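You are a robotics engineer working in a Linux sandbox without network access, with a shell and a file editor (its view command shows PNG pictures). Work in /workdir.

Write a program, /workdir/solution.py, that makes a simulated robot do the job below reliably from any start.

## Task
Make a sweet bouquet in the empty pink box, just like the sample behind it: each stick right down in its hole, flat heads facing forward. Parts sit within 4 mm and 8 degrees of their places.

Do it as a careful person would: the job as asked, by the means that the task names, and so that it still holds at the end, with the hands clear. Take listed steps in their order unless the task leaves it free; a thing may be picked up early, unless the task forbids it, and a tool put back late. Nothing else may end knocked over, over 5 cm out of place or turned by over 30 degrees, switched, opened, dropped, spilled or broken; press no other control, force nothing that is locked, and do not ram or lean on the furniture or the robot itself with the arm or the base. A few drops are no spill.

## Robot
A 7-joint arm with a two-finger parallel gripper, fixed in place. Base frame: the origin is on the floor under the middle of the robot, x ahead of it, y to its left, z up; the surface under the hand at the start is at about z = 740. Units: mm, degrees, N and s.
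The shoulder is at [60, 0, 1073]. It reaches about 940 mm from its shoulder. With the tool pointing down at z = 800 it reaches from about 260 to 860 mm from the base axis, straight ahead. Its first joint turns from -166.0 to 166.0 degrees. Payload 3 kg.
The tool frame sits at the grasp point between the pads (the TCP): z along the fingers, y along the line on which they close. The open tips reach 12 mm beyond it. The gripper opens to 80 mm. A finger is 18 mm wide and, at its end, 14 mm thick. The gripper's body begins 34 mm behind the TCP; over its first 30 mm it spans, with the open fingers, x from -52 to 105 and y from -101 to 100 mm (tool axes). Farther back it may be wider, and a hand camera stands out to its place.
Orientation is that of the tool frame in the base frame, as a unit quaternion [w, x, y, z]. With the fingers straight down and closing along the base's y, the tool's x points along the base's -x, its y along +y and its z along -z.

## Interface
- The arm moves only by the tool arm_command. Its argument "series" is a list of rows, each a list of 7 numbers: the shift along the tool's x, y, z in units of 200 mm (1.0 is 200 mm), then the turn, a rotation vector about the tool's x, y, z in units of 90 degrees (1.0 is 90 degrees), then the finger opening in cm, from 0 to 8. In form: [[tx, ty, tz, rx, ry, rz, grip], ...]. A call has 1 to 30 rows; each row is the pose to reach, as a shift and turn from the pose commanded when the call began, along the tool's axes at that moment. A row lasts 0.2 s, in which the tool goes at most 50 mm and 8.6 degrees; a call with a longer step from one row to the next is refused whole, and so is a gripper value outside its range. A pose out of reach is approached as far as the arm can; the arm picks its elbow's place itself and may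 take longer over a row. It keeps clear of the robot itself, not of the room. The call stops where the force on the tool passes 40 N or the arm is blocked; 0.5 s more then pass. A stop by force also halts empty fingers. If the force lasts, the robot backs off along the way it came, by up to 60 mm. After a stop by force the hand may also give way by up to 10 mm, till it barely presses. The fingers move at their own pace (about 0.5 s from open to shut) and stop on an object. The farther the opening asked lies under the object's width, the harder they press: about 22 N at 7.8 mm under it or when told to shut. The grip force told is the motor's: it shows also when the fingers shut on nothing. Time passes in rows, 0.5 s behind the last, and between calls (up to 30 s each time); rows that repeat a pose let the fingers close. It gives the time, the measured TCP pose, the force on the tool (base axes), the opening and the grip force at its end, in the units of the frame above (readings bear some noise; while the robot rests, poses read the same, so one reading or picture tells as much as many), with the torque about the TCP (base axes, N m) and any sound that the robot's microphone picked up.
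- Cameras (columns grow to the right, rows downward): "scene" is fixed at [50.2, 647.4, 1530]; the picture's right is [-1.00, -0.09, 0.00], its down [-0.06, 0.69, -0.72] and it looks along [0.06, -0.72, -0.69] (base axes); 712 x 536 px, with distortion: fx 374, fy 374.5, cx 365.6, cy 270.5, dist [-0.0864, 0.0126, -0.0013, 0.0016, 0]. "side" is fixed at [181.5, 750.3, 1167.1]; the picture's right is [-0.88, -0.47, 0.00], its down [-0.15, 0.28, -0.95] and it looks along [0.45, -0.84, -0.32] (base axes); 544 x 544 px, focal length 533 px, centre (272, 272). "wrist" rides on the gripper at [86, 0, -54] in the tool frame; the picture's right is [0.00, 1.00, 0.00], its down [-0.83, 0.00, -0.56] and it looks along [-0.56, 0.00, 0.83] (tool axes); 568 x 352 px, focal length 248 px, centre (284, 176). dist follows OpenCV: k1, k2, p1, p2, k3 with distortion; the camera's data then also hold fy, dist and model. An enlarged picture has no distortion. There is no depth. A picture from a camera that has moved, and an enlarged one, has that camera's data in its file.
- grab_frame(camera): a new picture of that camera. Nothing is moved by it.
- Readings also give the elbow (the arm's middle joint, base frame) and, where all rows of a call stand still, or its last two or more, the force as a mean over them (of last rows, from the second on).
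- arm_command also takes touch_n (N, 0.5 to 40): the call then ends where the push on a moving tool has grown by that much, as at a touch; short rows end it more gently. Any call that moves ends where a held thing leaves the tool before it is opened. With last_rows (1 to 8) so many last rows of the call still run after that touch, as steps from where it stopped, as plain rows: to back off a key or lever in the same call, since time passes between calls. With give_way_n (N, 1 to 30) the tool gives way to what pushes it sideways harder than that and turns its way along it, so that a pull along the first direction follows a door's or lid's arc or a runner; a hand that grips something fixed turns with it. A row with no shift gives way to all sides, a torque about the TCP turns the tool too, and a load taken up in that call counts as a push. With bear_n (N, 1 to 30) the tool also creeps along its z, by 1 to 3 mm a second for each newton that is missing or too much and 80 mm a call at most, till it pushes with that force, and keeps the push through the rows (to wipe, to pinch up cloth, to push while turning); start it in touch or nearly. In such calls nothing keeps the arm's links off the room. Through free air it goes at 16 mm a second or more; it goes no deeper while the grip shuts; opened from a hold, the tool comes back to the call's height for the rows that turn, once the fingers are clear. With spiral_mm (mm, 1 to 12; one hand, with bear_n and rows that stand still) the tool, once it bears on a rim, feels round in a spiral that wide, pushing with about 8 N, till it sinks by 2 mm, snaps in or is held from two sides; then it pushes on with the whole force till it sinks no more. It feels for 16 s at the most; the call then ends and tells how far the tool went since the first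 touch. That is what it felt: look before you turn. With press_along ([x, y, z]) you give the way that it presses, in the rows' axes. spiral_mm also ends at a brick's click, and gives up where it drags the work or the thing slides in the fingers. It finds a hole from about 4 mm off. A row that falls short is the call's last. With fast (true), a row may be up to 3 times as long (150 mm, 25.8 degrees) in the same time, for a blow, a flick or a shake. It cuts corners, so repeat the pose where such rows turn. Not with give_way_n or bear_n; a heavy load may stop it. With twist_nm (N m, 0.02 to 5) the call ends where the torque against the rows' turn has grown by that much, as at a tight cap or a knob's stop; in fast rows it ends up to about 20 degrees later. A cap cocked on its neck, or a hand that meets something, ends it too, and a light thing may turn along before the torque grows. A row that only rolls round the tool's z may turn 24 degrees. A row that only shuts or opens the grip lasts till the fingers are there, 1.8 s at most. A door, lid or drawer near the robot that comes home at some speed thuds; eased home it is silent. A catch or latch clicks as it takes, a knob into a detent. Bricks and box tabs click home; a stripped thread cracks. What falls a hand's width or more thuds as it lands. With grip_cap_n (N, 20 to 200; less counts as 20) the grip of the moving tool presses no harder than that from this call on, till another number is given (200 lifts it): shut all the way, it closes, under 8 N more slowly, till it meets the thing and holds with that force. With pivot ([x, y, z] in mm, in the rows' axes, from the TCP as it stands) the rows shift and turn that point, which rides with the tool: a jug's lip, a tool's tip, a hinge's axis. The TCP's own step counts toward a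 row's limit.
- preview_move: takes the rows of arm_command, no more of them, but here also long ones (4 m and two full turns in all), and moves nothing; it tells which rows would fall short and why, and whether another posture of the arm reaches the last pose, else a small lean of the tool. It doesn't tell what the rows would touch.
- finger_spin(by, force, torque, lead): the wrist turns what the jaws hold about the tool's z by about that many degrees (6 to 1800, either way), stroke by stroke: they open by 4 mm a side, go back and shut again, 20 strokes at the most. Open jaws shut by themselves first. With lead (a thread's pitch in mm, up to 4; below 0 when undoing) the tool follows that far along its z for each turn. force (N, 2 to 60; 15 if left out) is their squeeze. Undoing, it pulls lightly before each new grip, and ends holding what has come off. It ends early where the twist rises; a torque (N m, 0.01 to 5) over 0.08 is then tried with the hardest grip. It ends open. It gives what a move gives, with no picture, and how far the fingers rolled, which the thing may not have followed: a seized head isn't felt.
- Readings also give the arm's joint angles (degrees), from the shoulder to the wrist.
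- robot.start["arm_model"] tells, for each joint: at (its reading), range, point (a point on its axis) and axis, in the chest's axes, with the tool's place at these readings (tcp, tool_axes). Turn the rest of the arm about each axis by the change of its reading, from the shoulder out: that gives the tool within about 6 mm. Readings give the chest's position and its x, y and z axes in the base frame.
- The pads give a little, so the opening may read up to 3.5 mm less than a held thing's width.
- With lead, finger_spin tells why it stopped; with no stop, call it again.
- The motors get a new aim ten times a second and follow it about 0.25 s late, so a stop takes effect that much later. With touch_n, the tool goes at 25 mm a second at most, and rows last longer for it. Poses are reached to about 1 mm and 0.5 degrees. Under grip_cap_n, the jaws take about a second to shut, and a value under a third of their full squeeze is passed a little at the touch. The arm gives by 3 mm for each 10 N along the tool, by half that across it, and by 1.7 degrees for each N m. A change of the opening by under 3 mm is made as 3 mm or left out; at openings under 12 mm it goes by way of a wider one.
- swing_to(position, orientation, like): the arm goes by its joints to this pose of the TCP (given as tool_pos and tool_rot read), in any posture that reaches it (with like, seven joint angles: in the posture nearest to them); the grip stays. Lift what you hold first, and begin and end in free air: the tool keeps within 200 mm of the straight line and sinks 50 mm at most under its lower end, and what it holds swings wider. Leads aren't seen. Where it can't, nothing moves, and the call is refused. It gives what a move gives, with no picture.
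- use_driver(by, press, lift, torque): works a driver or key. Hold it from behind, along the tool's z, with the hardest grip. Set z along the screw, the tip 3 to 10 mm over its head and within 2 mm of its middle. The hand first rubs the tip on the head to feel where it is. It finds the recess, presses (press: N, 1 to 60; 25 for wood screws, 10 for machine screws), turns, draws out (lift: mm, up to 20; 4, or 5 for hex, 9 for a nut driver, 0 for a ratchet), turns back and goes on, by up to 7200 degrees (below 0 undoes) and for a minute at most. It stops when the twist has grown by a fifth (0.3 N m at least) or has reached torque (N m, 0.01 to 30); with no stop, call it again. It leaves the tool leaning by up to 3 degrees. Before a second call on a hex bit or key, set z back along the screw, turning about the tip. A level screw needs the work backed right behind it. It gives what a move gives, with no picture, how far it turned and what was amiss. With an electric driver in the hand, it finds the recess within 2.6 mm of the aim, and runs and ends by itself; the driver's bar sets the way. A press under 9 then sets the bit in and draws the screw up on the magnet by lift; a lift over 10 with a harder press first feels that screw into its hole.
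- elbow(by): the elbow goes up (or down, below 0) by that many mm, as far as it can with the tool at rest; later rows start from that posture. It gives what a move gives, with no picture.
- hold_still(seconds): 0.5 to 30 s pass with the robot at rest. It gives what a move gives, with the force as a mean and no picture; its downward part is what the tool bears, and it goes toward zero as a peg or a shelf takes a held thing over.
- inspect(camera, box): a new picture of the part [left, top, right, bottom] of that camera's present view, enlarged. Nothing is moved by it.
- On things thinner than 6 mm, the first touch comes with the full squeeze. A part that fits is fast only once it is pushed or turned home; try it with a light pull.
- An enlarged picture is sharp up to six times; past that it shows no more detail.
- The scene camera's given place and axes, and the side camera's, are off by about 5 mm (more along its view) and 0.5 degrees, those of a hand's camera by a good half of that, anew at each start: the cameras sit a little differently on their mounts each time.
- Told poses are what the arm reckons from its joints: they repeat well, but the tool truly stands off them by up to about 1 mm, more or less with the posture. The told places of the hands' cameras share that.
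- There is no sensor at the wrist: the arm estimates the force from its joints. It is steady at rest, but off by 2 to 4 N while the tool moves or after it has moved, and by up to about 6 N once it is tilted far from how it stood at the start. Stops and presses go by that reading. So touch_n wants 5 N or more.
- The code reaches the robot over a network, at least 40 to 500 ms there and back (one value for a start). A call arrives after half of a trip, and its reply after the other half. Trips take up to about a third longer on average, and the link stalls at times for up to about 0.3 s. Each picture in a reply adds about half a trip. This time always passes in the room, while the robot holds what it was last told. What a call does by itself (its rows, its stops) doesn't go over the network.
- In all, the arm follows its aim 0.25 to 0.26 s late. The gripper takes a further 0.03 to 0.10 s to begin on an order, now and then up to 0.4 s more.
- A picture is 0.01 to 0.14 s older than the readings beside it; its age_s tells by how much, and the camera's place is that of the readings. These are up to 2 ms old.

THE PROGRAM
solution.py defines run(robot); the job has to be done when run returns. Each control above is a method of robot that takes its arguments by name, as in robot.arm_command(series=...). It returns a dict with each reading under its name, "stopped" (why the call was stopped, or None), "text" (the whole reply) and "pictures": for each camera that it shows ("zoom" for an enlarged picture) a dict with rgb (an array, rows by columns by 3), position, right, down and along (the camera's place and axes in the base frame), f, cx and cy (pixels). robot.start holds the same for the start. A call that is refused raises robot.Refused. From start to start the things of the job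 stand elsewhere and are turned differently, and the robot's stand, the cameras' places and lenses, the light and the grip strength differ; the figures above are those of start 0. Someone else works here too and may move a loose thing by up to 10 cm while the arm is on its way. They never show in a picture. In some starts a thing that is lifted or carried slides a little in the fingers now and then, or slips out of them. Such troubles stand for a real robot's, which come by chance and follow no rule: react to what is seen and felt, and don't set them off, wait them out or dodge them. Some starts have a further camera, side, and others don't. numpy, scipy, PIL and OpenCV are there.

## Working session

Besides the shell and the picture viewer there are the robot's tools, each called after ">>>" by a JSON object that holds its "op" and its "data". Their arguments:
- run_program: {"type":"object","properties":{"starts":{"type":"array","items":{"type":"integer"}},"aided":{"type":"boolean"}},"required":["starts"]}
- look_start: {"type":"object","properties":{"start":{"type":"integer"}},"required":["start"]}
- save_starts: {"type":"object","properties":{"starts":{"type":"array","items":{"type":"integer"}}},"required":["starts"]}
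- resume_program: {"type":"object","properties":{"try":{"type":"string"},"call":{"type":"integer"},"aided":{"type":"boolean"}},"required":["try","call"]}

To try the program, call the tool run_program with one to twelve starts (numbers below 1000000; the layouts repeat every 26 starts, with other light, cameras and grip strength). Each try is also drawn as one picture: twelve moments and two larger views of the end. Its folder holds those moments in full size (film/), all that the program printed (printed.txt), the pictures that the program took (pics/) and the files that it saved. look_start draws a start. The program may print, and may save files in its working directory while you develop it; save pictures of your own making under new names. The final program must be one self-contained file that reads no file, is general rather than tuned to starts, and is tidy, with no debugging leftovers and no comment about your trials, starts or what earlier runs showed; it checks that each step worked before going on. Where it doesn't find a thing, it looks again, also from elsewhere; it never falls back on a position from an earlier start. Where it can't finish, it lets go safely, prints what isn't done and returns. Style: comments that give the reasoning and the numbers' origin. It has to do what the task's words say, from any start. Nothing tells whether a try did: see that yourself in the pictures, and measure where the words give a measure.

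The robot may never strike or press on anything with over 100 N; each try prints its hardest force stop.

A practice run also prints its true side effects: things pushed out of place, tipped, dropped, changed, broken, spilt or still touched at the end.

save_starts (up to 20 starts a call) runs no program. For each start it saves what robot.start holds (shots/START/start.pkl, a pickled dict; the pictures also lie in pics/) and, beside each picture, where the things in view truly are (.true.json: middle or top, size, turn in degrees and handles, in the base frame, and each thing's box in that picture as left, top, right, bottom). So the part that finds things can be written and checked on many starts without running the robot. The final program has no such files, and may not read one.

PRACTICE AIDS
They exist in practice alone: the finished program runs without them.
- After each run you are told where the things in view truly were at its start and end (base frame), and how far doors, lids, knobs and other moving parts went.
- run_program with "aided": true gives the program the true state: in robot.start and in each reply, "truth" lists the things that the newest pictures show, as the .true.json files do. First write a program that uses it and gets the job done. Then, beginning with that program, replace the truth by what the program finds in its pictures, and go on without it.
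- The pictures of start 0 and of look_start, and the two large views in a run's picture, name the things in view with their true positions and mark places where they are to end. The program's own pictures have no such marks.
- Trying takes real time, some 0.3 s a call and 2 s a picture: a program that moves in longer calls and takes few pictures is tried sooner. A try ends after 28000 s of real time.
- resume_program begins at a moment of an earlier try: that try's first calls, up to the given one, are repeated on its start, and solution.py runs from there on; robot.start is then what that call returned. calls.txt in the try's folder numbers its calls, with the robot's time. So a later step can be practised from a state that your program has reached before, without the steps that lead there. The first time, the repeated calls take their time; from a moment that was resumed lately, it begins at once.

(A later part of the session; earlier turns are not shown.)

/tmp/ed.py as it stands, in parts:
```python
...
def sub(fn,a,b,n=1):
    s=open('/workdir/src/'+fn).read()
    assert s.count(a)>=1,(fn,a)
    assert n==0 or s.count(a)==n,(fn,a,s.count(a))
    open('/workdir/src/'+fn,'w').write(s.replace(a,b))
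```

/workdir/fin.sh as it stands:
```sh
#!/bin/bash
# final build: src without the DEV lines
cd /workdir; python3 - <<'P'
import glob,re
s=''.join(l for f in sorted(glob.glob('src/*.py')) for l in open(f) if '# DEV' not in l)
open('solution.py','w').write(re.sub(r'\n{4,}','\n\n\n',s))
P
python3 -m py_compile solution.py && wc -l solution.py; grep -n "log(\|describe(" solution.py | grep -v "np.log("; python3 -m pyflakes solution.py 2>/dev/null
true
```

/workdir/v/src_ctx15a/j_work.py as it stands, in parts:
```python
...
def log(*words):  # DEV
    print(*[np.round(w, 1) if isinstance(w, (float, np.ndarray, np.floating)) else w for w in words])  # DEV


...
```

```bash
cd /workdir && sed -n 1,254p src/j_work.py
```

```text
# ---------------------------------------------------------------- making the moves

TOUCH = 6.0         # N; the reading wanders by up to 4 N while the arm moves
SEATED = (-8, 15)   # mm short of its seat that a stick in its hole may seem, if it has slid in the pads
# Where a stick's tip tries for its hole, the likeliest first: mostly along the way that it
# swings about the pads' line of closing. The countersink takes a tip that is 2.7 mm off, so
# these leave no gap.
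PECKS = sorted(((4.5 * (along + aside % 2 / 2), 3.9 * aside) for along in range(-4, 5) for aside in range(-2, 3)),
               key=lambda peck: np.hypot(peck[0], 2 * peck[1]))[:13]


def log(*words):  # DEV
    print(*[np.round(w, 1) if isinstance(w, (float, np.ndarray, np.floating)) else w for w in words])  # DEV


class Worker(Surveyor):
    """Takes and places the sweets, and checks each step by eye and by touch."""

    def __init__(self, robot):
        super().__init__(robot)
        self.planner = Planner(self.arm, self.scene)
        self.focus = None       # the place of the work in hand
        self.checked = set()    # holes of the box that were looked at, with no mishap since

    def confirm(self, view, holder=None):
        """Holds a new view against the scene, and fits the block at hand anew unless its
        top is seen at under 20 degrees."""
        scene = self.scene
        for sweet in scene.sweets:
            if view.frames(sweet.pose[:3, 3], -15) and view.scale(sweet.pose[:3, 3]) > 0.8:
                share, seen = colour_share(sweet, [view], [scene.blind(view, sweet)])
                if seen > 0.8 and share < 0.1 and not sweet.doubted:
                    sweet.doubted = True
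                    raise Surprise(f"a {sweet} is no longer where it was", sweet.pose[:3, 3])
        if holder and angle_between(view.eye - holder.pose[:3, 3], EZ) < 70:
            before = holder.pose  # DEV
            fits = scene.refit_holder(holder, [view], known=True)
            log("   holder", fits, (holder.pose - before)[:2, 3], difference(holder.pose, before)[1])  # DEV
            if fits is False:
                raise Surprise(f"the {holder.name} is no longer where it was", holder.pose[:3, 3])

    def sight(self, sweet, holder=None):
        """Takes a picture and fits a sweet anew to it, unless it is hidden."""
        view = self.picture()
        self.confirm(view, holder)
        before = sweet.pose
        quality = self.scene.refit(sweet, [view], [self.scene.blind(view, sweet)])
        log("   sight", quality and quality * 100, (sweet.pose - before)[:3, 3], turn_of(before[:3, :3].T @ sweet.pose[:3, :3]))  # DEV
        if quality is not None and quality < 0.2:
            sweet.pose = before
            raise Surprise(f"a {sweet} is not as it should be", before[:3, 3])

    def check_load(self, near):
        """Finds how the held sweet lies in the hand, in view of bare wood near a pose, since
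        a stick hardly shows against the white box. Some grips hide the stick altogether."""
        load, obstacles = self.arm.load, self.scene.obstacles()
        if not unseen(load.sweet.kind, inverse(load.grip)[None])[0] and any(
                self.travel(tool, obstacles) for tool in backdrops(obstacles, near, load)[:9:3]):
            grip = stick_in_hand(self.picture(), load)
            load.grip = load.grip if grip is None else grip
            log("   load", grip is not None, "turn", turn_of(load.grip[:3, :3] @ load.taken[:3, :3].T), "tip", carry(load.grip, load.sweet.kind.tip) - carry(load.taken, load.sweet.kind.tip),  # DEV
                "w", self.arm.width(), "at", (self.arm.aim - near)[:3, 3].round())  # DEV

    def approach(self, tool, opening):
        """Goes to a pose with the fingers no wider than need be, and opens them there."""
        arm = self.arm
        if opening < arm.opening:
            arm.grip(opening)
        if arm.width() > opening + 3.5:
            arm.grip(arm.width() + 2 * GAP)
            raise Surprise("something was still between the fingers", arm.aim[:3, 3])
        if not self.travel(tool, self.scene.obstacles()):
            self.planner.failed.append(backed(tool, -HOVER))
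            raise Surprise("the hand found no way to its work")
        if opening > arm.opening:
            arm.grip(opening)

    def pinch(self, move):
        """Looks at a sweet from close by, comes in round it and shuts the fingers on it."""
        arm, sweet = self.arm, move.sweet
        self.approach(backed(sweet.pose @ move.hold, HOVER), move.width + 2 * GAP)
        self.sight(sweet, sweet.holder)
        tool = sweet.pose @ move.hold
        aim = tool if sweet.holder else shifted(tool, -0.7 * EZ)    # brushing the table is better than pinching too high
        arm.move(backed(aim, HOVER))
        arm.touch(aim, TOUCH + 2)
        there = difference(arm.measured(), tool)[0] < 3
        if there:
            arm.grip(0)
            off = (inverse(arm.measured()) @ tool)[:3, 3] * (1, 0, 1)       # the pads centre it between them
            arm.load = Load(sweet, shifted(inverse(squared(sweet.kind, move.hold)), off), move.width)
        log("   shut", there, arm.width(), move.width, np.array(arm.reading["contact_force"]), (arm.measured() - tool)[:3, 3])  # DEV
        if not arm.holds():
            arm.load = None
            arm.grip(max(arm.width(), move.width) + 2 * GAP)
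            arm.move(backed(arm.aim, HOVER), step=15)
            self.planner.failed.append(tool)
            sweet.seen_close = False
            raise Surprise(f"the fingers did not get a {sweet} between them")
        self.scene.sweets.remove(sweet)

    def take(self, move):
        self.pinch(move)
        sweet = move.sweet
        self.planner.note(move)
        sweet.holder = sweet.hole = None
        if not self.arm.move(shifted(self.arm.aim, move.out), step=15):
            self.planner.failed.append(sweet.pose @ move.hold)
            raise Surprise(f"a {sweet} did not come up ({self.arm.reading['stopped']})")

    def lower(self, place, axis, force=TOUCH, past=2.5):
        """Lowers the held sweet by touch, to a little past its place; tells how far short it stays."""
        arm = self.arm
        arm.touch(shifted(place, -past * axis) @ inverse(arm.load.grip), force, step=1.5)
        if not arm.holds():
            raise Surprise(f"a {arm.load.sweet} slipped in or out of the fingers")
        short = (arm.measured() @ arm.load.grip - place)[:3, 3] @ axis
        log("   down", short, bool(arm.reading["stopped"]), np.array(arm.reading["contact_force"]))  # DEV
        return short

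    def bring(self, spot):
        """Takes the held sweet to the way out of its spot."""
        arm, load = self.arm, self.arm.load
        if not self.travel(shifted(spot.pose, spot.out) @ inverse(load.grip), self.scene.obstacles()):
            self.planner.failed.append(spot.pose @ inverse(load.grip))
            raise Surprise(f"the hand found no way with a {load.sweet}")
        if not arm.holds():
            raise Surprise(f"a {load.sweet} slipped in or out of the fingers", arm.aim[:3, 3])

    def across(self, axis, along, aside):
        """A shift across a hole: along the way that a stick swings in the pads, and aside from that."""
        return carry(frame_of(axis, self.arm.aim[:3, 1] + 0.01 * self.arm.aim[:3, 0]), (along, aside, 0))

    def sink(self, seat, axis):
        """Lowers a stick into its hole, and tells how far short of its seat it stays. One that is
        cocked or off the middle jams in the countersink or further down, so it is eased to each side
        by the hole's play. Only then, and only well past the mouth, comes a firmer push, as that may
        slide the sweet in the pads or fold it over."""
        arm, place = self.arm, seat
        first = short = self.lower(place, axis)
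        for along, aside, force in ((-1.5, 0, 1), (1.5, 0, 1), (0, -1.5, 1), (0, 1.5, 1), (0, 0, 2.5)):
            if short > 3 and first < HOLE_DEPTH - (2 if force == 1 else 8):
                place = shifted(seat, self.across(axis, along, aside))
                arm.move(shifted(place, (short + 4) * axis) @ inverse(arm.load.grip), step=5)
                short = self.lower(place, axis, force * TOUCH)
        if short < -2 or short < 3 and not arm.reading["stopped"]:      # the bottom has not been felt yet
            short = self.lower(place, axis, past=2 - SEATED[0])
        return short

    def peck(self, seat, axis):
        """Tries a stick in its hole. If it stays out, or finds no bottom, it is lifted again."""
        self.arm.move(shifted(seat, (HOLE_DEPTH + 7) * axis) @ inverse(self.arm.load.grip), step=15)
        short = self.sink(seat, axis)
        if not SEATED[0] < short < SEATED[1]:
            self.arm.move(shifted(self.arm.aim, (HOLE_DEPTH + 7 - min(short, HOLE_DEPTH)) * axis), step=15)
        return short

    def insert(self, spot):
        """Looks at the stick, then at the hole, and tries. A touch on the top tells how far the
        sweet has slid along its stick, so it looks and tries once more; then it pecks round about.
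        If the top seems to sink meanwhile, the stick is folding over, and more pecks are no use."""
        arm, load, axis = self.arm, self.arm.load, unit(spot.out)
        in_holder, top = inverse(spot.holder.pose) @ spot.pose, 0
        for count, (along, aside) in enumerate([(0, 0), *PECKS]):
            if count < 2:
                self.check_load(shifted(spot.pose, spot.out) @ inverse(load.grip))
                self.bring(spot)
                self.confirm(self.picture(), spot.holder)
                spot.pose = spot.holder.pose @ in_holder
            short = self.peck(shifted(spot.pose, self.across(axis, along, aside)), axis)
            if short <= SEATED[0]:
                break
            if short < SEATED[1]:
                load.sweet.fault = short / 3
                return
            self.checked.clear()
            if count == 0 and short > HOLE_DEPTH + 1.5:
                load.taken, load.grip = (grip @ pose(pos=(HOLE_DEPTH - short) * EZ) for grip in (load.taken, load.grip))
            elif short < top - 3:
                break
            else:
                top = max(top, short)
        self.bring(spot)
        load.unsure = True
        raise Surprise(f"a {load.sweet} did not go into its hole")

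    def release(self, place, holder=None, hole=None):
        arm, sweet = self.arm, self.arm.load.sweet
        opening, arm.load = arm.load.width + 2 * GAP, None
        arm.grip(opening)
        sweet.pose, sweet.holder, sweet.hole = place, holder, hole
        self.scene.sweets.append(sweet)
        if not arm.move(backed(arm.aim, HOVER), step=15):
            raise Surprise(f"the hand did not get clear of a {sweet}")

    def lay(self, spot):
        """Lowers the held sweet till its head is on the table. A sloping stick touches first
        and turns in the pads; one that stays on end is left to topple."""
        arm, load = self.arm, self.arm.load
        self.bring(spot)
        fall = spot.pose[2, 3] - self.scene.table.z - load.sweet.kind.half[1] + 7
        if self.lower(shifted(spot.pose, -fall * EZ), EZ) > fall + 17 and not load.unsure:
            arm.move(shifted(arm.aim, spot.out), step=15)
            load.unsure = True
            raise Surprise(f"a {load.sweet} met something on its way down to the table")
        self.release(arm.measured() @ load.grip)
        self.examine(load.sweet)

    def put(self, spot):
        load = self.arm.load
        sweet, self.focus = load.sweet, spot.pose[:3, 3]
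        if not spot.holder:
            self.lay(spot)
            return
        self.insert(spot)
        self.release(spot.pose, spot.holder, spot.hole)
        if sweet.kind is not BALL and not on_faces(sweet.kind, inverse(load.taken)):
            sweet.fault = max(sweet.fault, 1.1)     # only a grip on its faces squares a head
        self.sight(sweet)

    def right(self, move):
        """Pinches a sweet in its hole, by the faces if it has any, turns it to face forward
        and presses it home."""
        sweet, spot = move.sweet, move.spot
        self.planner.rightings[spot.hole] += 1
        self.checked.discard(spot.hole)
        in_holder = inverse(spot.holder.pose) @ spot.pose
        self.pinch(move)
        seat = spot.holder.pose @ in_holder
        self.arm.move(shifted(seat, 2 * unit(spot.out)) @ inverse(self.arm.load.grip))
        sweet.fault = self.sink(seat, unit(spot.out)) / 3
        self.release(seat, spot.holder, spot.hole)

    def drag(self, drag):
        """The force is held at a touch's while the hand goes along; at that the pads hold a
        head better than the table does. Three times that force means that it has jammed."""
        arm, sweet = self.arm, drag.sweet
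        self.planner.note(drag)
        self.approach(shifted(drag.tool, HOVER * EZ), 0)
        before = sweet.pose
        self.sight(sweet)
        tool = shifted(drag.tool, (sweet.pose - before)[:3, 3])
        arm.move(shifted(tool, HOVER * EZ))
        arm.touch(shifted(tool, -4 * EZ), TOUCH)
        landed = abs((arm.measured() - tool)[2, 3]) < 3
        log("   press", (arm.measured() - tool)[:3, 3])  # DEV
        if landed:
            down = (arm.aim[:3, :3].T @ -EZ).tolist()
            arm.follow(arm.path(arm.aim, shifted(arm.aim, drag.by), step=6), bear_n=TOUCH, press_along=down, touch_n=3 * TOUCH)
            arm.aim = arm.measured()
            log("   dragged", (arm.aim - tool)[:3, 3], arm.reading["stopped"], np.array(arm.reading["contact_force"]))  # DEV
            sweet.pose = pose(drag.place[:3, :3], sweet.pose[:3, 3] + (arm.aim - tool)[:3, 3] * (1, 1, 0))
```

```bash
cd /workdir && sed -n 320,400p src/j_work.py; cat src/k_run.py; grep -n "fault\|PLAY" src/*.py
```

```text
            if slack > 10 and room.min() > min(room[0], 12) - 2 and arm.swing(posture):
                return True
        return False

    def unwind(self):
        """Near the base, or with its wrist straight, the arm can wind itself into a posture from which
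        no line leads on. By its joints it gets back to an upright hand, high over the table."""
        outward = heading(self.arm.aim[:3, 3])
        yaw = lean_and_yaw(self.arm.aim[:3, :3])[1]
        self.unjam([pose(turn((outward + share * wrap(yaw - outward)) * EZ) @ DOWN, turn(outward * EZ) @ (radius, 0, height))
                    for radius, height, share in lattice((420, 550), (1080, 1150), (0, 0.5, 1))], self.scene.obstacles())

    def rise(self):
        """Draws the hand straight up, or else up and inward, to where it is clear of everything."""
        arm, obstacles = self.arm, self.scene.obstacles()
        if arm.width() <= 1:
            arm.load = None
        elif arm.load and not arm.holds():      # it is still there, but has spun from its rim onto its faces
            arm.load.grip, arm.load.width, arm.load.unsure = arm.load.grip @ pose(turn(90 * EZ)), arm.width(), True
        for _ in range(3):
            stations = stations_above(arm.aim)
            free = arm.model.slack(arm.joints()[None])[0] > 1
            if free and any(self.travel(tool, obstacles) for tool in stations[stations[:, 2, 3] >= 1000]):
                break
            log("   unjam", arm.joints())  # DEV
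            if not self.unjam(stations[1:], obstacles):
                arm.touch(backed(arm.aim, HOVER), 2 * TOUCH)
        if arm.astray() or angle_between(arm.aim[:3, 2], -EZ) > 55:
            log("   unwind", arm.joints())  # DEV
            self.unwind()
            log("   unwound", arm.joints(), arm.aim[:3, 3], arm.reading["stopped"])  # DEV

    def work(self):
        """Moves on as long as there is a move. After a surprise the scene is looked over anew,
        and the box is checked whenever a row of it is full, while the hand can still get at it."""
        scene, surprise, stuck = self.scene, Surprise("nothing has been seen yet"), False
        for _ in range(100):        # 15 sweets at three moves each, and as many again for mishaps
            try:
                if surprise:
                    place, surprise = surprise.place if surprise.place is not None else self.focus, None
                    self.checked.clear()
                    if scene.table:
                        self.rise()
                    self.survey(place)
                filled = {sweet.hole for sweet in scene.sweets if scene.placed(sweet)}
                if not self.arm.load and any(set(row) <= filled and not set(row) <= self.checked for row in scene.box.rows()):
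                    self.check_box()
                move = self.planner.next_move()
                if move:
                    stuck = False
                    self.step(move)
                elif stuck or not scene.unfilled():
                    return
                else:
                    stuck = True
                    self.planner.failed.clear()
                    self.rise()
                    self.survey()
            except Surprise as new:
                log("SURPRISE", new)  # DEV
                surprise = new
            except (ValueError, IndexError, self.robot.Refused) as error:    # a fit that came to nothing, or a refused move
                log("SURPRISE Error", __import__("traceback").format_exc())  # DEV
                surprise = Surprise(str(error))

    def leave(self):
        """Lays down whatever is still in the hand, and takes the hand away."""
        arm = self.arm
        if arm.holds():
            arm.load.unsure = True
            move = self.planner.route([arm.load.sweet], [], aside=True)
            if move:
                self.put(move.spot)
        if arm.holds():         # no good place was found: straight down, till it rests on something
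            arm.touch(shifted(arm.aim, (self.scene.table.z - arm.aim[2, 3]) * EZ), TOUCH)
            self.release(arm.measured() @ arm.load.grip)
        self.rise()


def run(robot):
    worker = Worker(robot)
    try:
        worker.work()
    except (Unfinished, Surprise, robot.Refused) as reason:
        print(f"Stopped: {reason}.")
    scene = worker.scene
    for _ in range(3 if scene.table and scene.table.found else 0):
        try:
            worker.leave()
            break
        except (Surprise, robot.Refused) as reason:
            print(f"While leaving: {reason}.")
    for hole in scene.free_holes(scene.sample):
        print(f"Not done: the sample's hole {hole} could not be read.")
    for hole in scene.unfilled():
        print(f"Not done: the {scene.wanted(hole)} for hole {hole} is not in its place.")
    amiss = [sweet for sweet in scene.sweets if sweet.fault > 1.25 and scene.placed(sweet)]
    for sweet in amiss:
        print(f"Not sure: the {sweet} in hole {sweet.hole} may stand too high or turned.")
    if scene.pattern and not scene.unfilled() and not amiss:
        print(f"The bouquet is made: {len(scene.pattern)} sweets stand as in the sample.")
src/c_things.py:12:PLAY = 2.6                  # degrees by which a stick can lean toward each side of its square hole
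src/c_things.py:156:        self.fault = 0.0        # how badly it stands in its hole: over 1 is worth a pinch, over 1.5 is wrong
src/e_find.py:25:        rim = self.cells[rim] + np.random.default_rng(0).uniform(-2.5, 2.5, (rim.sum(), 3))
src/f_sweets.py:160:            """Outlines share their faults, so each point counts as if it were good to 2 mm."""
src/h_scene.py:12:        self.box, self.sample, self.stands = bouquet_box("box", 0.7 * PLAY), bouquet_box("sample"), []
src/h_scene.py:63:        self.box.pose = places[int(np.argmax(contrasts))] if max(contrasts, default=0) > 0.1 else None
src/i_plan.py:514:            if not in_vain and (min((move.cost for move in moves), default=np.inf) > 2.5 * DETOUR or case is cases[0][1]):
src/i_plan.py:520:            if min((move.cost for move in moves), default=np.inf) > limit * DETOUR:
src/i_plan.py:609:        return self.unblock([sweet], []) if sweet.fault > 1.5 else None
src/i_plan.py:659:            if sweet.fault > 1 and self.scene.placed(sweet) and self.rightings[sweet.hole] < 3 and not self.arm.load:
src/j_work.py:176:                load.sweet.fault = short / 3
src/j_work.py:220:            sweet.fault = max(sweet.fault, 1.1)     # only a grip on its faces squares a head
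src/j_work.py:233:        sweet.fault = self.sink(seat, unit(spot.out)) / 3
src/j_work.py:274:        5 degrees turned or 3.6 mm off at its middle is at fault, which leaves a margin to the 4 mm
src/j_work.py:291:            lean = np.hypot(off[1, 3] / (sweet.kind.reach - HOLE_DEPTH / 2), np.radians(PLAY))
src/j_work.py:292:            sweet.fault = max(off[2, 3] / 3, abs(turned) / 5, lever * lean / 3.6)
src/k_run.py:20:    amiss = [sweet for sweet in scene.sweets if sweet.fault > 1.25 and scene.placed(sweet)]
```

```bash
cd /workdir && for d in runs/05[78]_* runs/06[16]_* runs/04[01]_* runs/039_*; do [ -f $d/log.txt ] && echo "$d: $(grep -E '^\s*(\S+\s+)?check 12 ' $d/log.txt | sed -E 's/.*check 12 [^ ]+ //' | tr '\n' ';')"; done; sed -n 595,674p src/i_plan.py
```

```text
runs/057_start288: [ 1.9  1.3 -0.2] -1.7;[ 1.8  1.2 -0.4] -1.3;[ 2.3  1.1 -0.5] -1.7;
runs/057_start293: [ 2.4 -0.  -0.4] -0.9;[ 2.6  0.  -0.6] -1.6;
runs/057_start294: [ 1.3 -1.1 -0.3] -0.8;[ 1.5 -1.2 -0.5] -1.3;
runs/057_start296: [ 3.1  2.4 -0.4] -1.4;[ 2.5  2.6 -0.5] -1.5;[ 3.1  2.8 -0.7] -1.2;
runs/057_start297: [ 2.8  2.9 -0.1] -1.2;[ 2.7  6.4 -0.2] -0.8;[ 2.9 -1.1  0. ] -1.2;
runs/057_start310: [2.4 0.4 0. ] 0.0;[ 2.3  0.6 -0.8] -0.2;[ 2.3  0.7 -0.7] 0.0;
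runs/058_start286: [ 2.2 -1.1 -0.2] 0.7;[ 2.5 -1.3 -0.2] 0.1;
runs/058_start287: [ 2.3  0.2 -0.2] -1.4;[ 2.3  0.1 -0.4] -0.7;
runs/058_start289: [ 2.6  2.  -0.5] -0.7;[ 3.   1.9 -0.5] -0.6;[ 2.5  2.2 -0.7] -0.8;
runs/058_start290: [ 2.4 -2.2 -0.2] -1.4;
runs/058_start291: [-0.4 -0.1 -0.4] -1.5;[-0.4 -0.1 -0.6] -1.7;
runs/058_start292: [ 2.5 -1.2 -0.1] -1.8;[ 2.9 -1.4 -0.1] -2.1;
runs/061_start295: [ 2.5 -0.8 -0.2] -1.9;
runs/061_start298: [ 2.2 -0.9 -0.3] -1.9;
runs/061_start299: [ 2.1 -4.  -0.3] -1.4;[ 0.2 -0.3 -0.2] -1.8;[ 2.2 -0.4 -0.5] -2.1;
runs/061_start300: [ 2.5 -0.6 -0.3] -1.0;[ 2.3 -0.6 -0.5] -0.9;
runs/061_start301: [ 2.4  1.6 -0.1] 1.6;[ 3.   1.3 -0. ] -0.6;[ 2.2  1.6 -0.1] 0.8;
runs/061_start302: [ 2.9 -2.5  0.1] 1.5;[ 2.8 -2.2 -2.2] 2.1;[ 2.8 -2.4 -2.1] 1.3;[ 2.7 -2.3 -2. ] 2.1;
runs/066_start303: [ 2.7 -0.6 -0. ] -1.1;[ 2.5 -0.5  0.1] -0.7;[ 2.1 -0.2 -0.7] 0.8;[ 2.2 -0.3 -0.7] 0.5;[ 2.2 -0.3 -0.7] -0.6;
runs/066_start304: [-0.2 -0.1 -0. ] 1.7;[-0.  -0.3  0.1] 1.2;
runs/066_start305: [ 1.8 -0.1  0. ] -1.4;
runs/066_start306: [ 2.3 -1.6  0. ] 0.1;
runs/066_start307: [ 2.7 -1.3 -0.2] -0.1;[ 2.8 -1.2 -0.3] 0.1;
runs/066_start308: [2.4 2.2 0.1] -1.0;[2.5 6.4 0.1] 0.1;[2.3 2.7 0.1] 0.2;
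runs/040_start168: [ 1.   0.2 -0.1] -0.8;
runs/040_start170: [ 1.9  0.1 -0.3] -1.1;[ 2.1  0.1 -0.6] -1.6;
runs/040_start171: [ 2.4 -3.1 -0.3] -1.7;[ 2.5 -0.4 -0.1] -1.8;[ 2.5 -0.3 -0.3] -1.5;
runs/040_start184: [ 2.2 -2.3 -0.1] -1.5;[ 2.5 -2.4 -0.2] -1.5;
runs/040_start193: [ 0.4 -0.9 -0.1] -2.3;[ 0.8 -0.9 -0.2] -2.4;
runs/040_start195: [ 2.5 -5.4 -0.3] -1.0;[ 2.4  1.4 -0.2] -1.9;[ 2.6  1.3 -0.4] -1.2;
runs/041_start172: [ 2.5 -2.2 -0.1] 1.3;[ 2.7 -2.4 -0.1] 1.0;
runs/041_start173: [ 2.3 -1.6  0.1] 0.3;[ 2.7 -1.7  0.1] -0.6;
runs/041_start174: [2.1 0.  0. ] 1.5;[2.2 0.1 0.1] 0.9;
runs/041_start175: [ 0.  -2.1  0. ] -0.6;
runs/041_start176: [-0.8 -1.  -0.2] 0.1;
runs/041_start178: [ 2.8 -2.8 -0.4] -0.1;[ 3.8 -3.1 -0.6] -1.4;[ 1.9 -2.2 -0. ] -2.3;
runs/039_start157: [ 2.7 -0.6 -0.3] -0.7;[ 2.7 -0.5 -0.4] -0.6;
runs/039_start160: [ 2.5 -1.  -0.1] -1.7;
runs/039_start161: [ 2.5  0.3 -0.4] -1.7;[ 2.9  0.4 -0.6] -1.6;[ 2.8  0.5 -0.8] -1.5;
runs/039_start162: [ 2.7 -0.1 -0. ] -1.8;
runs/039_start165: [ 1.5 -0.7 -0. ] -0.7;
runs/039_start167: 
            seat = frame_of(seat[:3, 2], sweet.pose[:3, 1], seat[:3, 3])
        else:
            seat = frame_of(seat[:3, 2], seat[:3, 1] * np.sign(seat[:3, 1] @ sweet.pose[:3, 1]), seat[:3, 3])
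            grips = grips[on_faces(sweet.kind, grips.holds)]
        return seat, grips.best(np.maximum(*(rate_grips(obstacles, grips, place, 2 * EZ) for place in (sweet.pose, seat)))
                                + self.shunned(sweet.pose @ grips.holds), 6)

    def righting(self, sweet):
        """A pinch that sets a sweet right. If it is plainly wrong and hemmed in, its neighbours
        have to make way."""
        seat, grips = self.pinches(sweet, self.scene.obstacles([sweet]))
        for hold, width, cost in zip(grips.holds, grips.widths, grips.costs):
            if find_way(self.arm, self.scene.obstacles(), self.arm.aim, backed(sweet.pose @ hold, HOVER), width + 2 * GAP):
                return Move(sweet, hold, width, 2 * EZ, Spot(seat, self.scene.box, sweet.hole), cost)
        return self.unblock([sweet], []) if sweet.fault > 1.5 else None

    def later(self, holes):
        """The obstacles as they will be when these holes are filled and the kit is gone."""
        box = self.scene.box
        filled = [Sweet(one.kind, one.colour, box.seat(one.hole, one.kind)) for one in self.scene.pattern if one.hole in holes]
        return self.scene.obstacles(self.scene.kit(), filled)

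    def urgent(self, sweet, rows):
        """Whether a loose sweet had better be fetched before the next row goes into the box:
        because it stands on end and may topple, because it is hard to take and the arm will need the
        room over the box, which only the balls leave free, or because those before it would shut it in."""
        if on_end(sweet):
            return True
        if self.scene.wanted(rows[0][0]).kind.reach > BALL.reach:
            if self.picks(sweet, self.scene.obstacles([sweet]))[0].costs.min(initial=np.inf) > 2 * DETOUR:
                return True
        if self.scene.box.distance(sweet.pose[:3, 3]) > 160:
            return False
        last = max(i for i, row in enumerate(rows) if str(sweet) in [str(self.scene.wanted(hole)) for hole in row])
        now, then = (self.picks(sweet, self.later(holes))[0].costs.min(initial=np.inf) for holes in ([], sum(rows[:last + 1], [])))
        return then >= max(now + 3, DETOUR)

    def cost_as_last(self, hole, holes):
        """What it costs to fill a hole after the other ones."""
        kind, obstacles = self.scene.wanted(hole).kind, self.later(set(holes) - {hole})
        return costs_at([Spot(self.scene.box.seat(hole, kind), self.scene.box)], grips_of(kind).best(0, 150), obstacles)[0]

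    def layers(self, row):
        """Splits a row so that the holes which their neighbours would shut in come first."""
        costs = np.array([self.cost_as_last(hole, row) for hole in row])
        hard = [hole for hole, cost in zip(row, costs) if cost > max(DETOUR, costs.min() + 1)]
        return (self.layers(hard) if hard else []) + [[hole for hole in row if hole not in hard]]

    def rows(self):
        """The holes still to be filled, row by row. The front row may come last if the hand
        can still get at it then: in the stand its sweets are hemmed in by taller ones."""
        holes = self.scene.unfilled()
        rows = [[hole for hole in row if hole in holes] for row in self.scene.box.rows() if set(row) & set(holes)]
        if len(rows) > 1 and rows[0] == [0] and self.cost_as_last(0, holes) < 1.5 * DETOUR:
            rows.append(rows.pop(0))
        return self.layers(rows[0]) + rows[1:] if rows else []

    def next_move(self):
        """The move to make now, or None if there is nothing more that can be done."""
        def needed(holes):
            sorts = {str(self.scene.wanted(hole)) for hole in holes}
            return sorted((sweet for sweet in self.scene.kit() if str(sweet) in sorts), key=lambda sweet: bool(sweet.holder))

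        for sweet in self.scene.sweets:
            if sweet.fault > 1 and self.scene.placed(sweet) and self.rightings[sweet.hole] < 3 and not self.arm.load:
                move = self.righting(sweet)
                if move:
                    return move
        rows = self.rows()
        if not rows:
            return None
        now = rows[0] + [0] * (rows[-1] == [0])
        if self.arm.load:
            return self.route([self.arm.load.sweet], now, aside=True)
        urgent = [sweet for sweet in needed(sum(rows, [])) if not sweet.holder and self.urgent(sweet, rows)]
        move = urgent and self.advance(urgent, now, aside=True)
        move = move or rows[0] != now and self.route(needed([0]), [0], only_easy=True)
        for row in rows:
            move = move or self.advance(needed(row), row)
        return move or None
```

```bash
cd /workdir && python3 - <<'P'
import glob,re,numpy as np
R={h:[] for h in range(10,15)}
for d in sorted(glob.glob('runs/0[3-6]*_start*/log.txt')):
    last={}
    for l in open(d):
        m=re.search(r'check (\d+) \S+ \[(.*?)\]',l)
        if m and int(m[1])>=10: last[int(m[1])]=float(m[2].split()[1])
    for h,y in last.items(): R[h].append(y)
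for h,v in R.items():
    v=np.array(v); print(h,len(v),v.mean().round(2),v.std().round(2),(abs(v)>2.2).sum(),(abs(v)>3.05).sum())
P
grep -h "Not sure\|Not done" runs/05[78]_*/printed.txt runs/06[16]_*/printed.txt
```

```text
10 69 -0.37 0.71 2 1
11 68 -0.6 0.67 1 0
12 66 -0.54 1.23 8 0
13 66 -0.61 0.74 0 0
14 68 -0.26 0.55 0 0
```

```bash
cd /workdir && python3 - <<'P'
from ed import sub
sub('j_work.py','5 degrees turned or 3.6 mm off at its middle','5 degrees turned or 3.4 mm off at its middle')
sub('j_work.py','lever * lean / 3.6','lever * lean / 3.4')
P
./fin.sh; cp solution.py v/final_067.py; rm -rf v/src_ctx16; cp -r src v/src_ctx16; grep -n -i "open(\|pickle\|truth\|start [0-9]\|trial\|earlier run\|debug\|TODO\|DEV" solution.py; sed -n 1,60p solution.py
```

```text
2835 solution.py
493:# Colours are told by two log ratios, a = log(red / green) and b = log(green / blue), taken
1244:    def in_the_open(self, points):
2208:        heads = heads[obstacles.in_the_open(heads)]
2282:            limit = 99 if case[3].in_the_open(case[0].pose[:3, 3]) and not self.arm.load else 3
"""Makes a sweet bouquet in the empty box, just like the sample behind it.

The wrist camera finds the table, the box, the stands and the sweets, and reads from the sample
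which sweet belongs in which hole; the box's holes also serve to calibrate that camera. A planner
then chooses one move at a time: a sweet goes straight into the box where a clear grip allows it,
and else by way of a stand or the open table. Each move is checked by eye and by touch. Whatever
is not as expected sends the camera round again, and the plan is made anew from what it sees.

Lengths are in mm, angles in degrees and forces in N. Poses are 4x4 matrices, in the base frame
unless it is said otherwise.
"""
import functools
import itertools
from collections import Counter

import cv2
import numpy as np
from scipy import ndimage
from scipy.optimize import least_squares
from scipy.spatial import cKDTree
from scipy.spatial.transform import Rotation

# ---------------------------------------------------------------- geometry

EX, EY, EZ = np.eye(3)
DOWN = np.diag([-1.0, 1.0, -1.0])       # fingers down, closing along the base's y


def unit(v):
    v = np.asarray(v, float)
    return v / np.maximum(np.linalg.norm(v, axis=-1, keepdims=True), 1e-9)


def turn(vector):
    """Rotation matrix of a rotation vector in degrees."""
    return Rotation.from_rotvec(vector, degrees=True).as_matrix()


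def turn_of(matrix):
    return Rotation.from_matrix(matrix).as_rotvec(degrees=True)


def pose(rot=None, pos=(0, 0, 0)):
    """4x4 pose; takes stacks of rotations and places as well."""
    rot = np.eye(3) if rot is None else np.asarray(rot, float)
    pos = np.asarray(pos, float)
    out = np.zeros(np.broadcast_shapes(rot.shape[:-2], pos.shape[:-1]) + (4, 4))
    out[..., :3, :3], out[..., :3, 3], out[..., 3, 3] = rot, pos, 1
    return out


def inverse(t):
    rot = np.swapaxes(t[..., :3, :3], -1, -2)
    return pose(rot, -(rot @ t[..., :3, 3:])[..., 0])


def carry(t, points):
    """Points given in the frame t (or in each of a stack), in the frame that t is given in."""
    origin = t[:3, 3] if t.ndim == 2 else t[:, None, :3, 3]
    return np.asarray(points, float) @ np.swapaxes(t[..., :3, :3], -1, -2) + origin
```

>>> {"op": "run_program", "data": {"starts": [220,221,222,223,224,225]}}

```text
start 220: the program ran to its end; ended at 1149 s after 469 calls; force stops 0; side effects: none; picture: runs/067_start220/film.png
truly, at the start (base frame, mm): bouquet box middle [663.0, -101.0, 762.0], turned -86.0 degrees; ball lollipop middle [548.0, 205.0, 785.0], turned -93.0 degrees; ball lollipop middle [540.0, 57.0, 785.0], turned -93.0 degrees; swirl lollipop middle [608.0, 201.0, 806.0], turned -93.0 degrees; bow pick middle [605.0, 128.0, 774.0], turned -93.0 degrees; swirl lollipop middle [602.0, 54.0, 806.0], turned -93.0 degrees; toffee pick middle [874.0, 318.0, 747.0], turned -88.0 degrees; star pick middle [665.0, 123.0, 828.0], turned -93.0 degrees; toffee pick middle [661.0, 51.0, 831.0], turned -93.0 degrees; ball lollipop middle [542.0, -308.0, 785.0], turned -90.0 degrees; ball lollipop middle [543.0, -382.0, 785.0], turned -90.0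 degrees; ball lollipop middle [501.0, -483.0, 753.0], turned -14.0 degrees; swirl lollipop middle [606.0, -308.0, 806.0], turned -90.0 degrees; swirl lollipop middle [606.0, -456.0, 806.0], turned -90.0 degrees; star pick middle [666.0, -309.0, 828.0], turned -90.0 degrees; toffee pick middle [698.0, -465.0, 747.0], turned 159.0 degrees
truly, at the end (base frame, mm): bouquet box middle [663.0, -101.0, 762.0], turned -86.0 degrees; ball lollipop middle [644.0, -62.0, 793.0], turned 14.0 degrees; ball lollipop middle [652.0, -181.0, 792.0], turned -166.0 degrees; swirl lollipop middle [677.0, -76.0, 815.0], turned 94.0 degrees; bow pick middle [616.0, -105.0, 783.0], turned 94.0 degrees; swirl lollipop middle [674.0, -32.0, 813.0], turned -86.0 degrees; toffee pick middle [713.0, -147.0, 839.0], turned -86.0 degrees; star pick middle [716.0, -190.0, 833.0], turned 94.0 degrees; toffee pick middle [707.0, -50.0, 839.0], turned -86.0 degrees; ball lollipop middle [648.0, -103.0, 794.0], turned 28.0 degrees; ball lollipop middle [641.0, -24.0, 792.0], turned -39.0 degrees; ball lollipop middle [650.0, -143.0, 793.0], turned -73.0 degrees; swirl lollipop middle [683.0, -168.0, 813.0], turned -87.0 degrees; swirl lollipop middle [681.0, -125.0, 815.0], turned 94.0 degrees; star pick middle [703.0, -6.0, 833.0], turned 94.0 degrees; toffee pick middle [709.0, -102.0, 840.0], turned -86.0 degrees
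The bouquet is made: 15 sweets stand as in the sample.

start 221: the program ran to its end; ended at 1185 s after 515 calls; force stops 0; side effects: none; picture: runs/067_start221/film.png
truly, at the start (base frame, mm): bouquet box middle [633.0, -122.0, 762.0], turned -113.0 degrees; ball lollipop middle [542.0, 216.0, 785.0], turned -90.0 degrees; ball lollipop middle [544.0, 68.0, 785.0], turned -90.0 degrees; swirl lollipop middle [580.0, 330.0, 746.0], turned -61.0 degrees; bow pick middle [605.0, 142.0, 774.0], turned -90.0 degrees; swirl lollipop middle [606.0, 68.0, 806.0], turned -90.0 degrees; toffee pick middle [665.0, 215.0, 831.0], turned -90.0 degrees; star pick middle [665.0, 141.0, 828.0], turned -90.0 degrees; toffee pick middle [665.0, 68.0, 831.0], turned -90.0 degrees; ball lollipop middle [542.0, -296.0, 785.0], turned -91.0 degrees; ball lollipop middle [541.0, -370.0, 785.0], turned -91.0 degrees; ball lollipop middle [384.0, -378.0, 753.0], turned -87.0 degrees; swirl lollipop middle [698.0, -339.0, 774.0], turned 31.0 degrees; swirl lollipop middle [651.0, -540.0, 746.0], turned 106.0 degrees; star pick middle [665.0, -298.0, 828.0], turned -91.0 degrees; toffee pick middle [761.0, -364.0, 747.0], turned 6.0 degrees
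truly, at the end (base frame, mm): bouquet box middle [633.0, -122.0, 762.0], turned -113.0 degrees; ball lollipop middle [635.0, -78.0, 793.0], turned 158.0 degrees; ball lollipop middle [588.0, -188.0, 792.0], turned 63.0 degrees; swirl lollipop middle [659.0, -106.0, 815.0], turned 67.0 degrees; bow pick middle [589.0, -103.0, 783.0], turned 67.0 degrees; swirl lollipop middle [675.0, -66.0, 813.0], turned 67.0 degrees; toffee pick middle [697.0, -96.0, 839.0], turned -113.0 degrees; star pick middle [640.0, -225.0, 833.0], turned 66.0 degrees; toffee pick middle [676.0, -144.0, 840.0], turned 67.0 degrees; ball lollipop middle [619.0, -116.0, 794.0], turned -105.0 degrees; ball lollipop middle [651.0, -43.0, 792.0], turned -100.0 degrees; ball lollipop middle [603.0, -152.0, 793.0], turned -98.0 degrees; swirl lollipop middle [622.0, -191.0, 813.0], turned 67.0 degrees; swirl lollipop middle [638.0, -150.0, 815.0], turned -113.0 degrees; star pick middle [714.0, -56.0, 833.0], turned 67.0 degrees; toffee pick middle [658.0, -185.0, 839.0], turned 67.0 degrees
The bouquet is made: 15 sweets stand as in the sample.

start 222: the program ran to its end; ended at 1098 s after 438 calls; force stops 0; side effects: none; picture: runs/067_start222/film.png
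truly, at the start (base frame, mm): bouquet box middle [606.0, -21.0, 762.0], turned -86.0 degrees; ball lollipop middle [563.0, 340.0, 785.0], turned -95.0 degrees; ball lollipop middle [551.0, 192.0, 785.0], turned -95.0 degrees; swirl lollipop middle [624.0, 333.0, 806.0], turned -95.0 degrees; bow pick middle [619.0, 260.0, 774.0], turned -95.0 degrees; swirl lollipop middle [613.0, 187.0, 806.0], turned -95.0 degrees; toffee pick middle [685.0, 327.0, 831.0], turned -95.0 degrees; star pick middle [679.0, 253.0, 828.0], turned -95.0 degrees; toffee pick middle [707.0, 95.0, 747.0], turned -85.0 degrees; ball lollipop middle [519.0, -207.0, 785.0], turned -85.0 degrees; ball lollipop middle [525.0, -281.0, 785.0], turned -85.0 degrees; ball lollipop middle [531.0, -354.0, 785.0], turned -85.0 degrees; swirl lollipop middle [582.0, -202.0, 806.0], turned -85.0 degrees; swirl lollipop middle [594.0, -349.0, 806.0], turned -85.0 degrees; star pick middle [642.0, -198.0, 828.0], turned -85.0 degrees; toffee pick middle [817.0, -276.0, 747.0], turned 2.0 degrees
truly, at the end (base frame, mm): bouquet box middle [606.0, -21.0, 762.0], turned -86.0 degrees; ball lollipop middle [593.0, -63.0, 793.0], turned -68.0 degrees; ball lollipop middle [595.0, -101.0, 792.0], turned -175.0 degrees; swirl lollipop middle [624.0, -45.0, 815.0], turned -86.0 degrees; bow pick middle [559.0, -25.0, 783.0], turned 94.0 degrees; swirl lollipop middle [627.0, -88.0, 813.0], turned -86.0 degrees; toffee pick middle [650.0, 30.0, 839.0], turned -86.0 degrees; star pick middle [659.0, -111.0, 833.0], turned -86.0 degrees; toffee pick middle [653.0, -22.0, 840.0], turned 93.0 degrees; ball lollipop middle [591.0, -23.0, 794.0], turned 104.0 degrees; ball lollipop middle [585.0, 56.0, 792.0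], turned -60.0 degrees; ball lollipop middle [588.0, 18.0, 793.0], turned -114.0 degrees; swirl lollipop middle [619.0, 48.0, 813.0], turned -87.0 degrees; swirl lollipop middle [621.0, 4.0, 815.0], turned 94.0 degrees; star pick middle [648.0, 74.0, 833.0], turned -87.0 degrees; toffee pick middle [656.0, -67.0, 839.0], turned 93.0 degrees
The bouquet is made: 15 sweets stand as in the sample.

start 223: the program ran to its end; ended at 1093 s after 480 calls; force stops 0; side effects: none; picture: runs/067_start223/film.png
truly, at the start (base frame, mm): bouquet box middle [433.0, 459.0, 762.0], turned -173.0 degrees; ball lollipop middle [129.0, 679.0, 785.0], turned -44.0 degrees; ball lollipop middle [236.0, 576.0, 785.0], turned -44.0 degrees; swirl lollipop middle [173.0, 722.0, 806.0], turned -44.0 degrees; bow pick middle [226.0, 672.0, 774.0], turned -44.0 degrees; swirl lollipop middle [280.0, 621.0, 806.0], turned -44.0 degrees; toffee pick middle [216.0, 766.0, 831.0], turned -44.0 degrees; star pick middle [269.0, 714.0, 828.0], turned -44.0 degrees; toffee pick middle [321.0, 663.0, 831.0], turned -44.0 degrees; ball lollipop middle [531.0, 307.0, 785.0], turned -45.0 degrees; ball lollipop middle [583.0, 255.0, 785.0], turned -45.0 degrees; ball lollipop middle [635.0, 143.0, 753.0], turned 75.0 degrees; swirl lollipop middle [671.0, 345.0, 806.0], turned 135.0 degrees; swirl lollipop middle [680.0, 247.0, 806.0], turned -45.0 degrees; star pick middle [617.0, 395.0, 828.0], turned -45.0 degrees; toffee pick middle [807.0, 346.0, 747.0], turned 96.0 degrees
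truly, at the end (base frame, mm): bouquet box middle [433.0, 459.0, 762.0], turned -173.0 degrees; ball lollipop middle [471.0, 481.0, 793.0], turned -115.0 degrees; ball lollipop middle [353.0, 466.0, 792.0], turned -84.0 degrees; swirl lollipop middle [411.0, 441.0, 815.0], turned -173.0 degrees; bow pick middle [427.0, 506.0, 783.0], turned -173.0 degrees; swirl lollipop middle [368.0, 435.0, 813.0], turned -173.0 degrees; toffee pick middle [436.0, 412.0, 840.0], turned -173.0 degrees; star pick middle [347.0, 401.0, 833.0], turned -173.0 degrees; toffee pick middle [488.0, 419.0, 839.0], turned -173.0 degrees; ball lollipop middle [430.0, 474.0, 794.0], turned -177.0 degrees; ball lollipop middle [510.0, 484.0, 792.0], turned -163.0 degrees; ball lollipop middle [391.0, 471.0, 793.0], turned -119.0 degrees; swirl lollipop middle [503.0, 452.0, 813.0], turned 7.0 degrees; swirl lollipop middle [459.0, 447.0, 815.0], turned -173.0 degrees; star pick middle [531.0, 423.0, 833.0], turned -173.0 degrees; toffee pick middle [391.0, 407.0, 839.0], turned 7.0 degrees
The bouquet is made: 15 sweets stand as in the sample.

start 224: the program ran to its end; ended at 1008 s after 449 calls; force stops 0; side effects: none; picture: runs/067_start224/film.png
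truly, at the start (base frame, mm): bouquet box middle [554.0, -103.0, 762.0], turned 149.0 degrees; ball lollipop middle [531.0, 266.0, 785.0], turned -88.0 degrees; ball lollipop middle [535.0, 118.0, 785.0], turned -88.0 degrees; swirl lollipop middle [614.0, 405.0, 746.0], turned 138.0 degrees; bow pick middle [594.0, 194.0, 774.0], turned -88.0 degrees; swirl lollipop middle [597.0, 120.0, 806.0], turned -88.0 degrees; toffee pick middle [653.0, 268.0, 831.0], turned -88.0 degrees; star pick middle [655.0, 194.0, 828.0], turned -88.0 degrees; toffee pick middle [656.0, 122.0, 831.0], turned -88.0 degrees; ball lollipop middle [543.0, -253.0, 785.0], turned -91.0 degrees; ball lollipop middle [542.0, -327.0, 785.0], turned -91.0 degrees; ball lollipop middle [403.0, -387.0, 753.0], turned 128.0 degrees; swirl lollipop middle [606.0, -254.0, 806.0], turned -91.0 degrees; swirl lollipop middle [576.0, -503.0, 746.0], turned 150.0 degrees; star pick middle [666.0, -256.0, 828.0], turned -91.0 degrees; toffee pick middle [663.0, -403.0, 831.0], turned -91.0 degrees
truly, at the end (base frame, mm): bouquet box middle [554.0, -103.0, 762.0], turned 149.0 degrees; ball lollipop middle [597.0, -110.0, 793.0], turned 147.0 degrees; ball lollipop middle [495.0, -47.0, 792.0], turned -25.0 degrees; swirl lollipop middle [566.0, -129.0, 815.0], turned 149.0 degrees; bow pick middle [579.0, -61.0, 783.0], turned -31.0 degrees; swirl lollipop middle [604.0, -152.0, 813.0], turned 149.0 degrees; toffee pick middle [488.0, -118.0, 839.0], turned 149.0 degrees; star pick middle [451.0, -94.0, 833.0], turned -31.0 degrees; toffee pick middle [526.0, -142.0, 840.0], turned 149.0 degrees; ball lollipop middle [561.0, -89.0, 794.0], turned 64.0 degrees; ball lollipop middle [630.0,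 -130.0, 792.0], turned 67.0 degrees; ball lollipop middle [528.0, -68.0, 793.0], turned 167.0 degrees; swirl lollipop middle [488.0, -81.0, 813.0], turned -31.0 degrees; swirl lollipop middle [525.0, -104.0, 815.0], turned 148.0 degrees; star pick middle [608.0, -191.0, 833.0], turned -31.0 degrees; toffee pick middle [571.0, -168.0, 839.0], turned -31.0 degrees
The bouquet is made: 15 sweets stand as in the sample.

start 225: the program ran to its end; ended at 9 s after 7 calls; force stops 0; side effects: none; picture: runs/067_start225/film.png
truly, at the start (base frame, mm): bouquet box middle [538.0, 408.0, 762.0], turned 58.0 degrees; ball lollipop middle [259.0, 644.0, 785.0], turned -46.0 degrees; ball lollipop middle [363.0, 539.0, 785.0], turned -46.0 degrees; swirl lollipop middle [304.0, 686.0, 806.0], turned -46.0 degrees; bow pick middle [356.0, 635.0, 774.0], turned -46.0 degrees; swirl lollipop middle [499.0, 621.0, 746.0], turned 46.0 degrees; toffee pick middle [349.0, 729.0, 831.0], turned -46.0 degrees; star pick middle [400.0, 676.0, 828.0], turned -46.0 degrees; toffee pick middle [450.0, 623.0, 831.0], turned -46.0 degrees; ball lollipop middle [637.0, 272.0, 785.0], turned -45.0 degrees; ball lollipop middle [689.0, 219.0, 785.0], turned -45.0 degrees; ball lollipop middle [760.0, 82.0, 753.0], turned 174.0 degrees; swirl lollipop middle [682.0, 317.0, 806.0], turned -45.0 degrees; swirl lollipop middle [786.0, 212.0, 806.0], turned -45.0 degrees; star pick middle [725.0, 358.0, 828.0], turned -45.0 degrees; toffee pick middle [828.0, 254.0, 831.0], turned -45.0 degrees
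truly, at the end (base frame, mm): bouquet box middle [538.0, 408.0, 762.0], turned 58.0 degrees; ball lollipop middle [259.0, 644.0, 785.0], turned -46.0 degrees; ball lollipop middle [363.0, 539.0, 785.0], turned -46.0 degrees; swirl lollipop middle [304.0, 686.0, 806.0], turned -46.0 degrees; bow pick middle [356.0, 635.0, 774.0], turned -46.0 degrees; swirl lollipop middle [499.0, 621.0, 746.0], turned 46.0 degrees; toffee pick middle [349.0, 729.0, 831.0], turned -46.0 degrees; star pick middle [400.0, 676.0, 828.0], turned -46.0 degrees; toffee pick middle [450.0, 623.0, 831.0], turned -46.0 degrees; ball lollipop middle [637.0, 272.0, 785.0], turned -45.0 degrees; ball lollipop middle [689.0, 219.0, 785.0], turned -45.0 degrees; ball lollipop middle [760.0, 82.0, 753.0], turned 174.0 degrees; swirl lollipop middle [682.0, 317.0, 806.0], turned -45.0 degrees; swirl lollipop middle [786.0, 212.0, 806.0], turned -45.0 degrees; star pick middle [725.0, 358.0, 828.0], turned -45.0 degrees; toffee pick middle [828.0, 254.0, 831.0], turned -45.0 degrees
Stopped: the table was not found.
Not done: the sample's hole 0 could not be read.
Not done: the sample's hole 1 could not be read.
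Not done: the sample's hole 2 could not be read.
Not done: the sample's hole 3 could not be read.
Not done: the sample's hole 4 could not be read.
Not done: the sample's hole 5 could not be read.
Not done: the sample's hole 6 could not be read.
Not done: the sample's hole 7 could not be read.
Not done: the sample's hole 8 could not be read.
Not done: the sample's hole 9 could not be read.
Not done: the sample's hole 10 could not be read.
Not done: the sample's hole 11 could not be read.
Not done: the sample's hole 12 could not be read.
Not done: the sample's hole 13 could not be read.
Not done: the sample's hole 14 could not be read.
```

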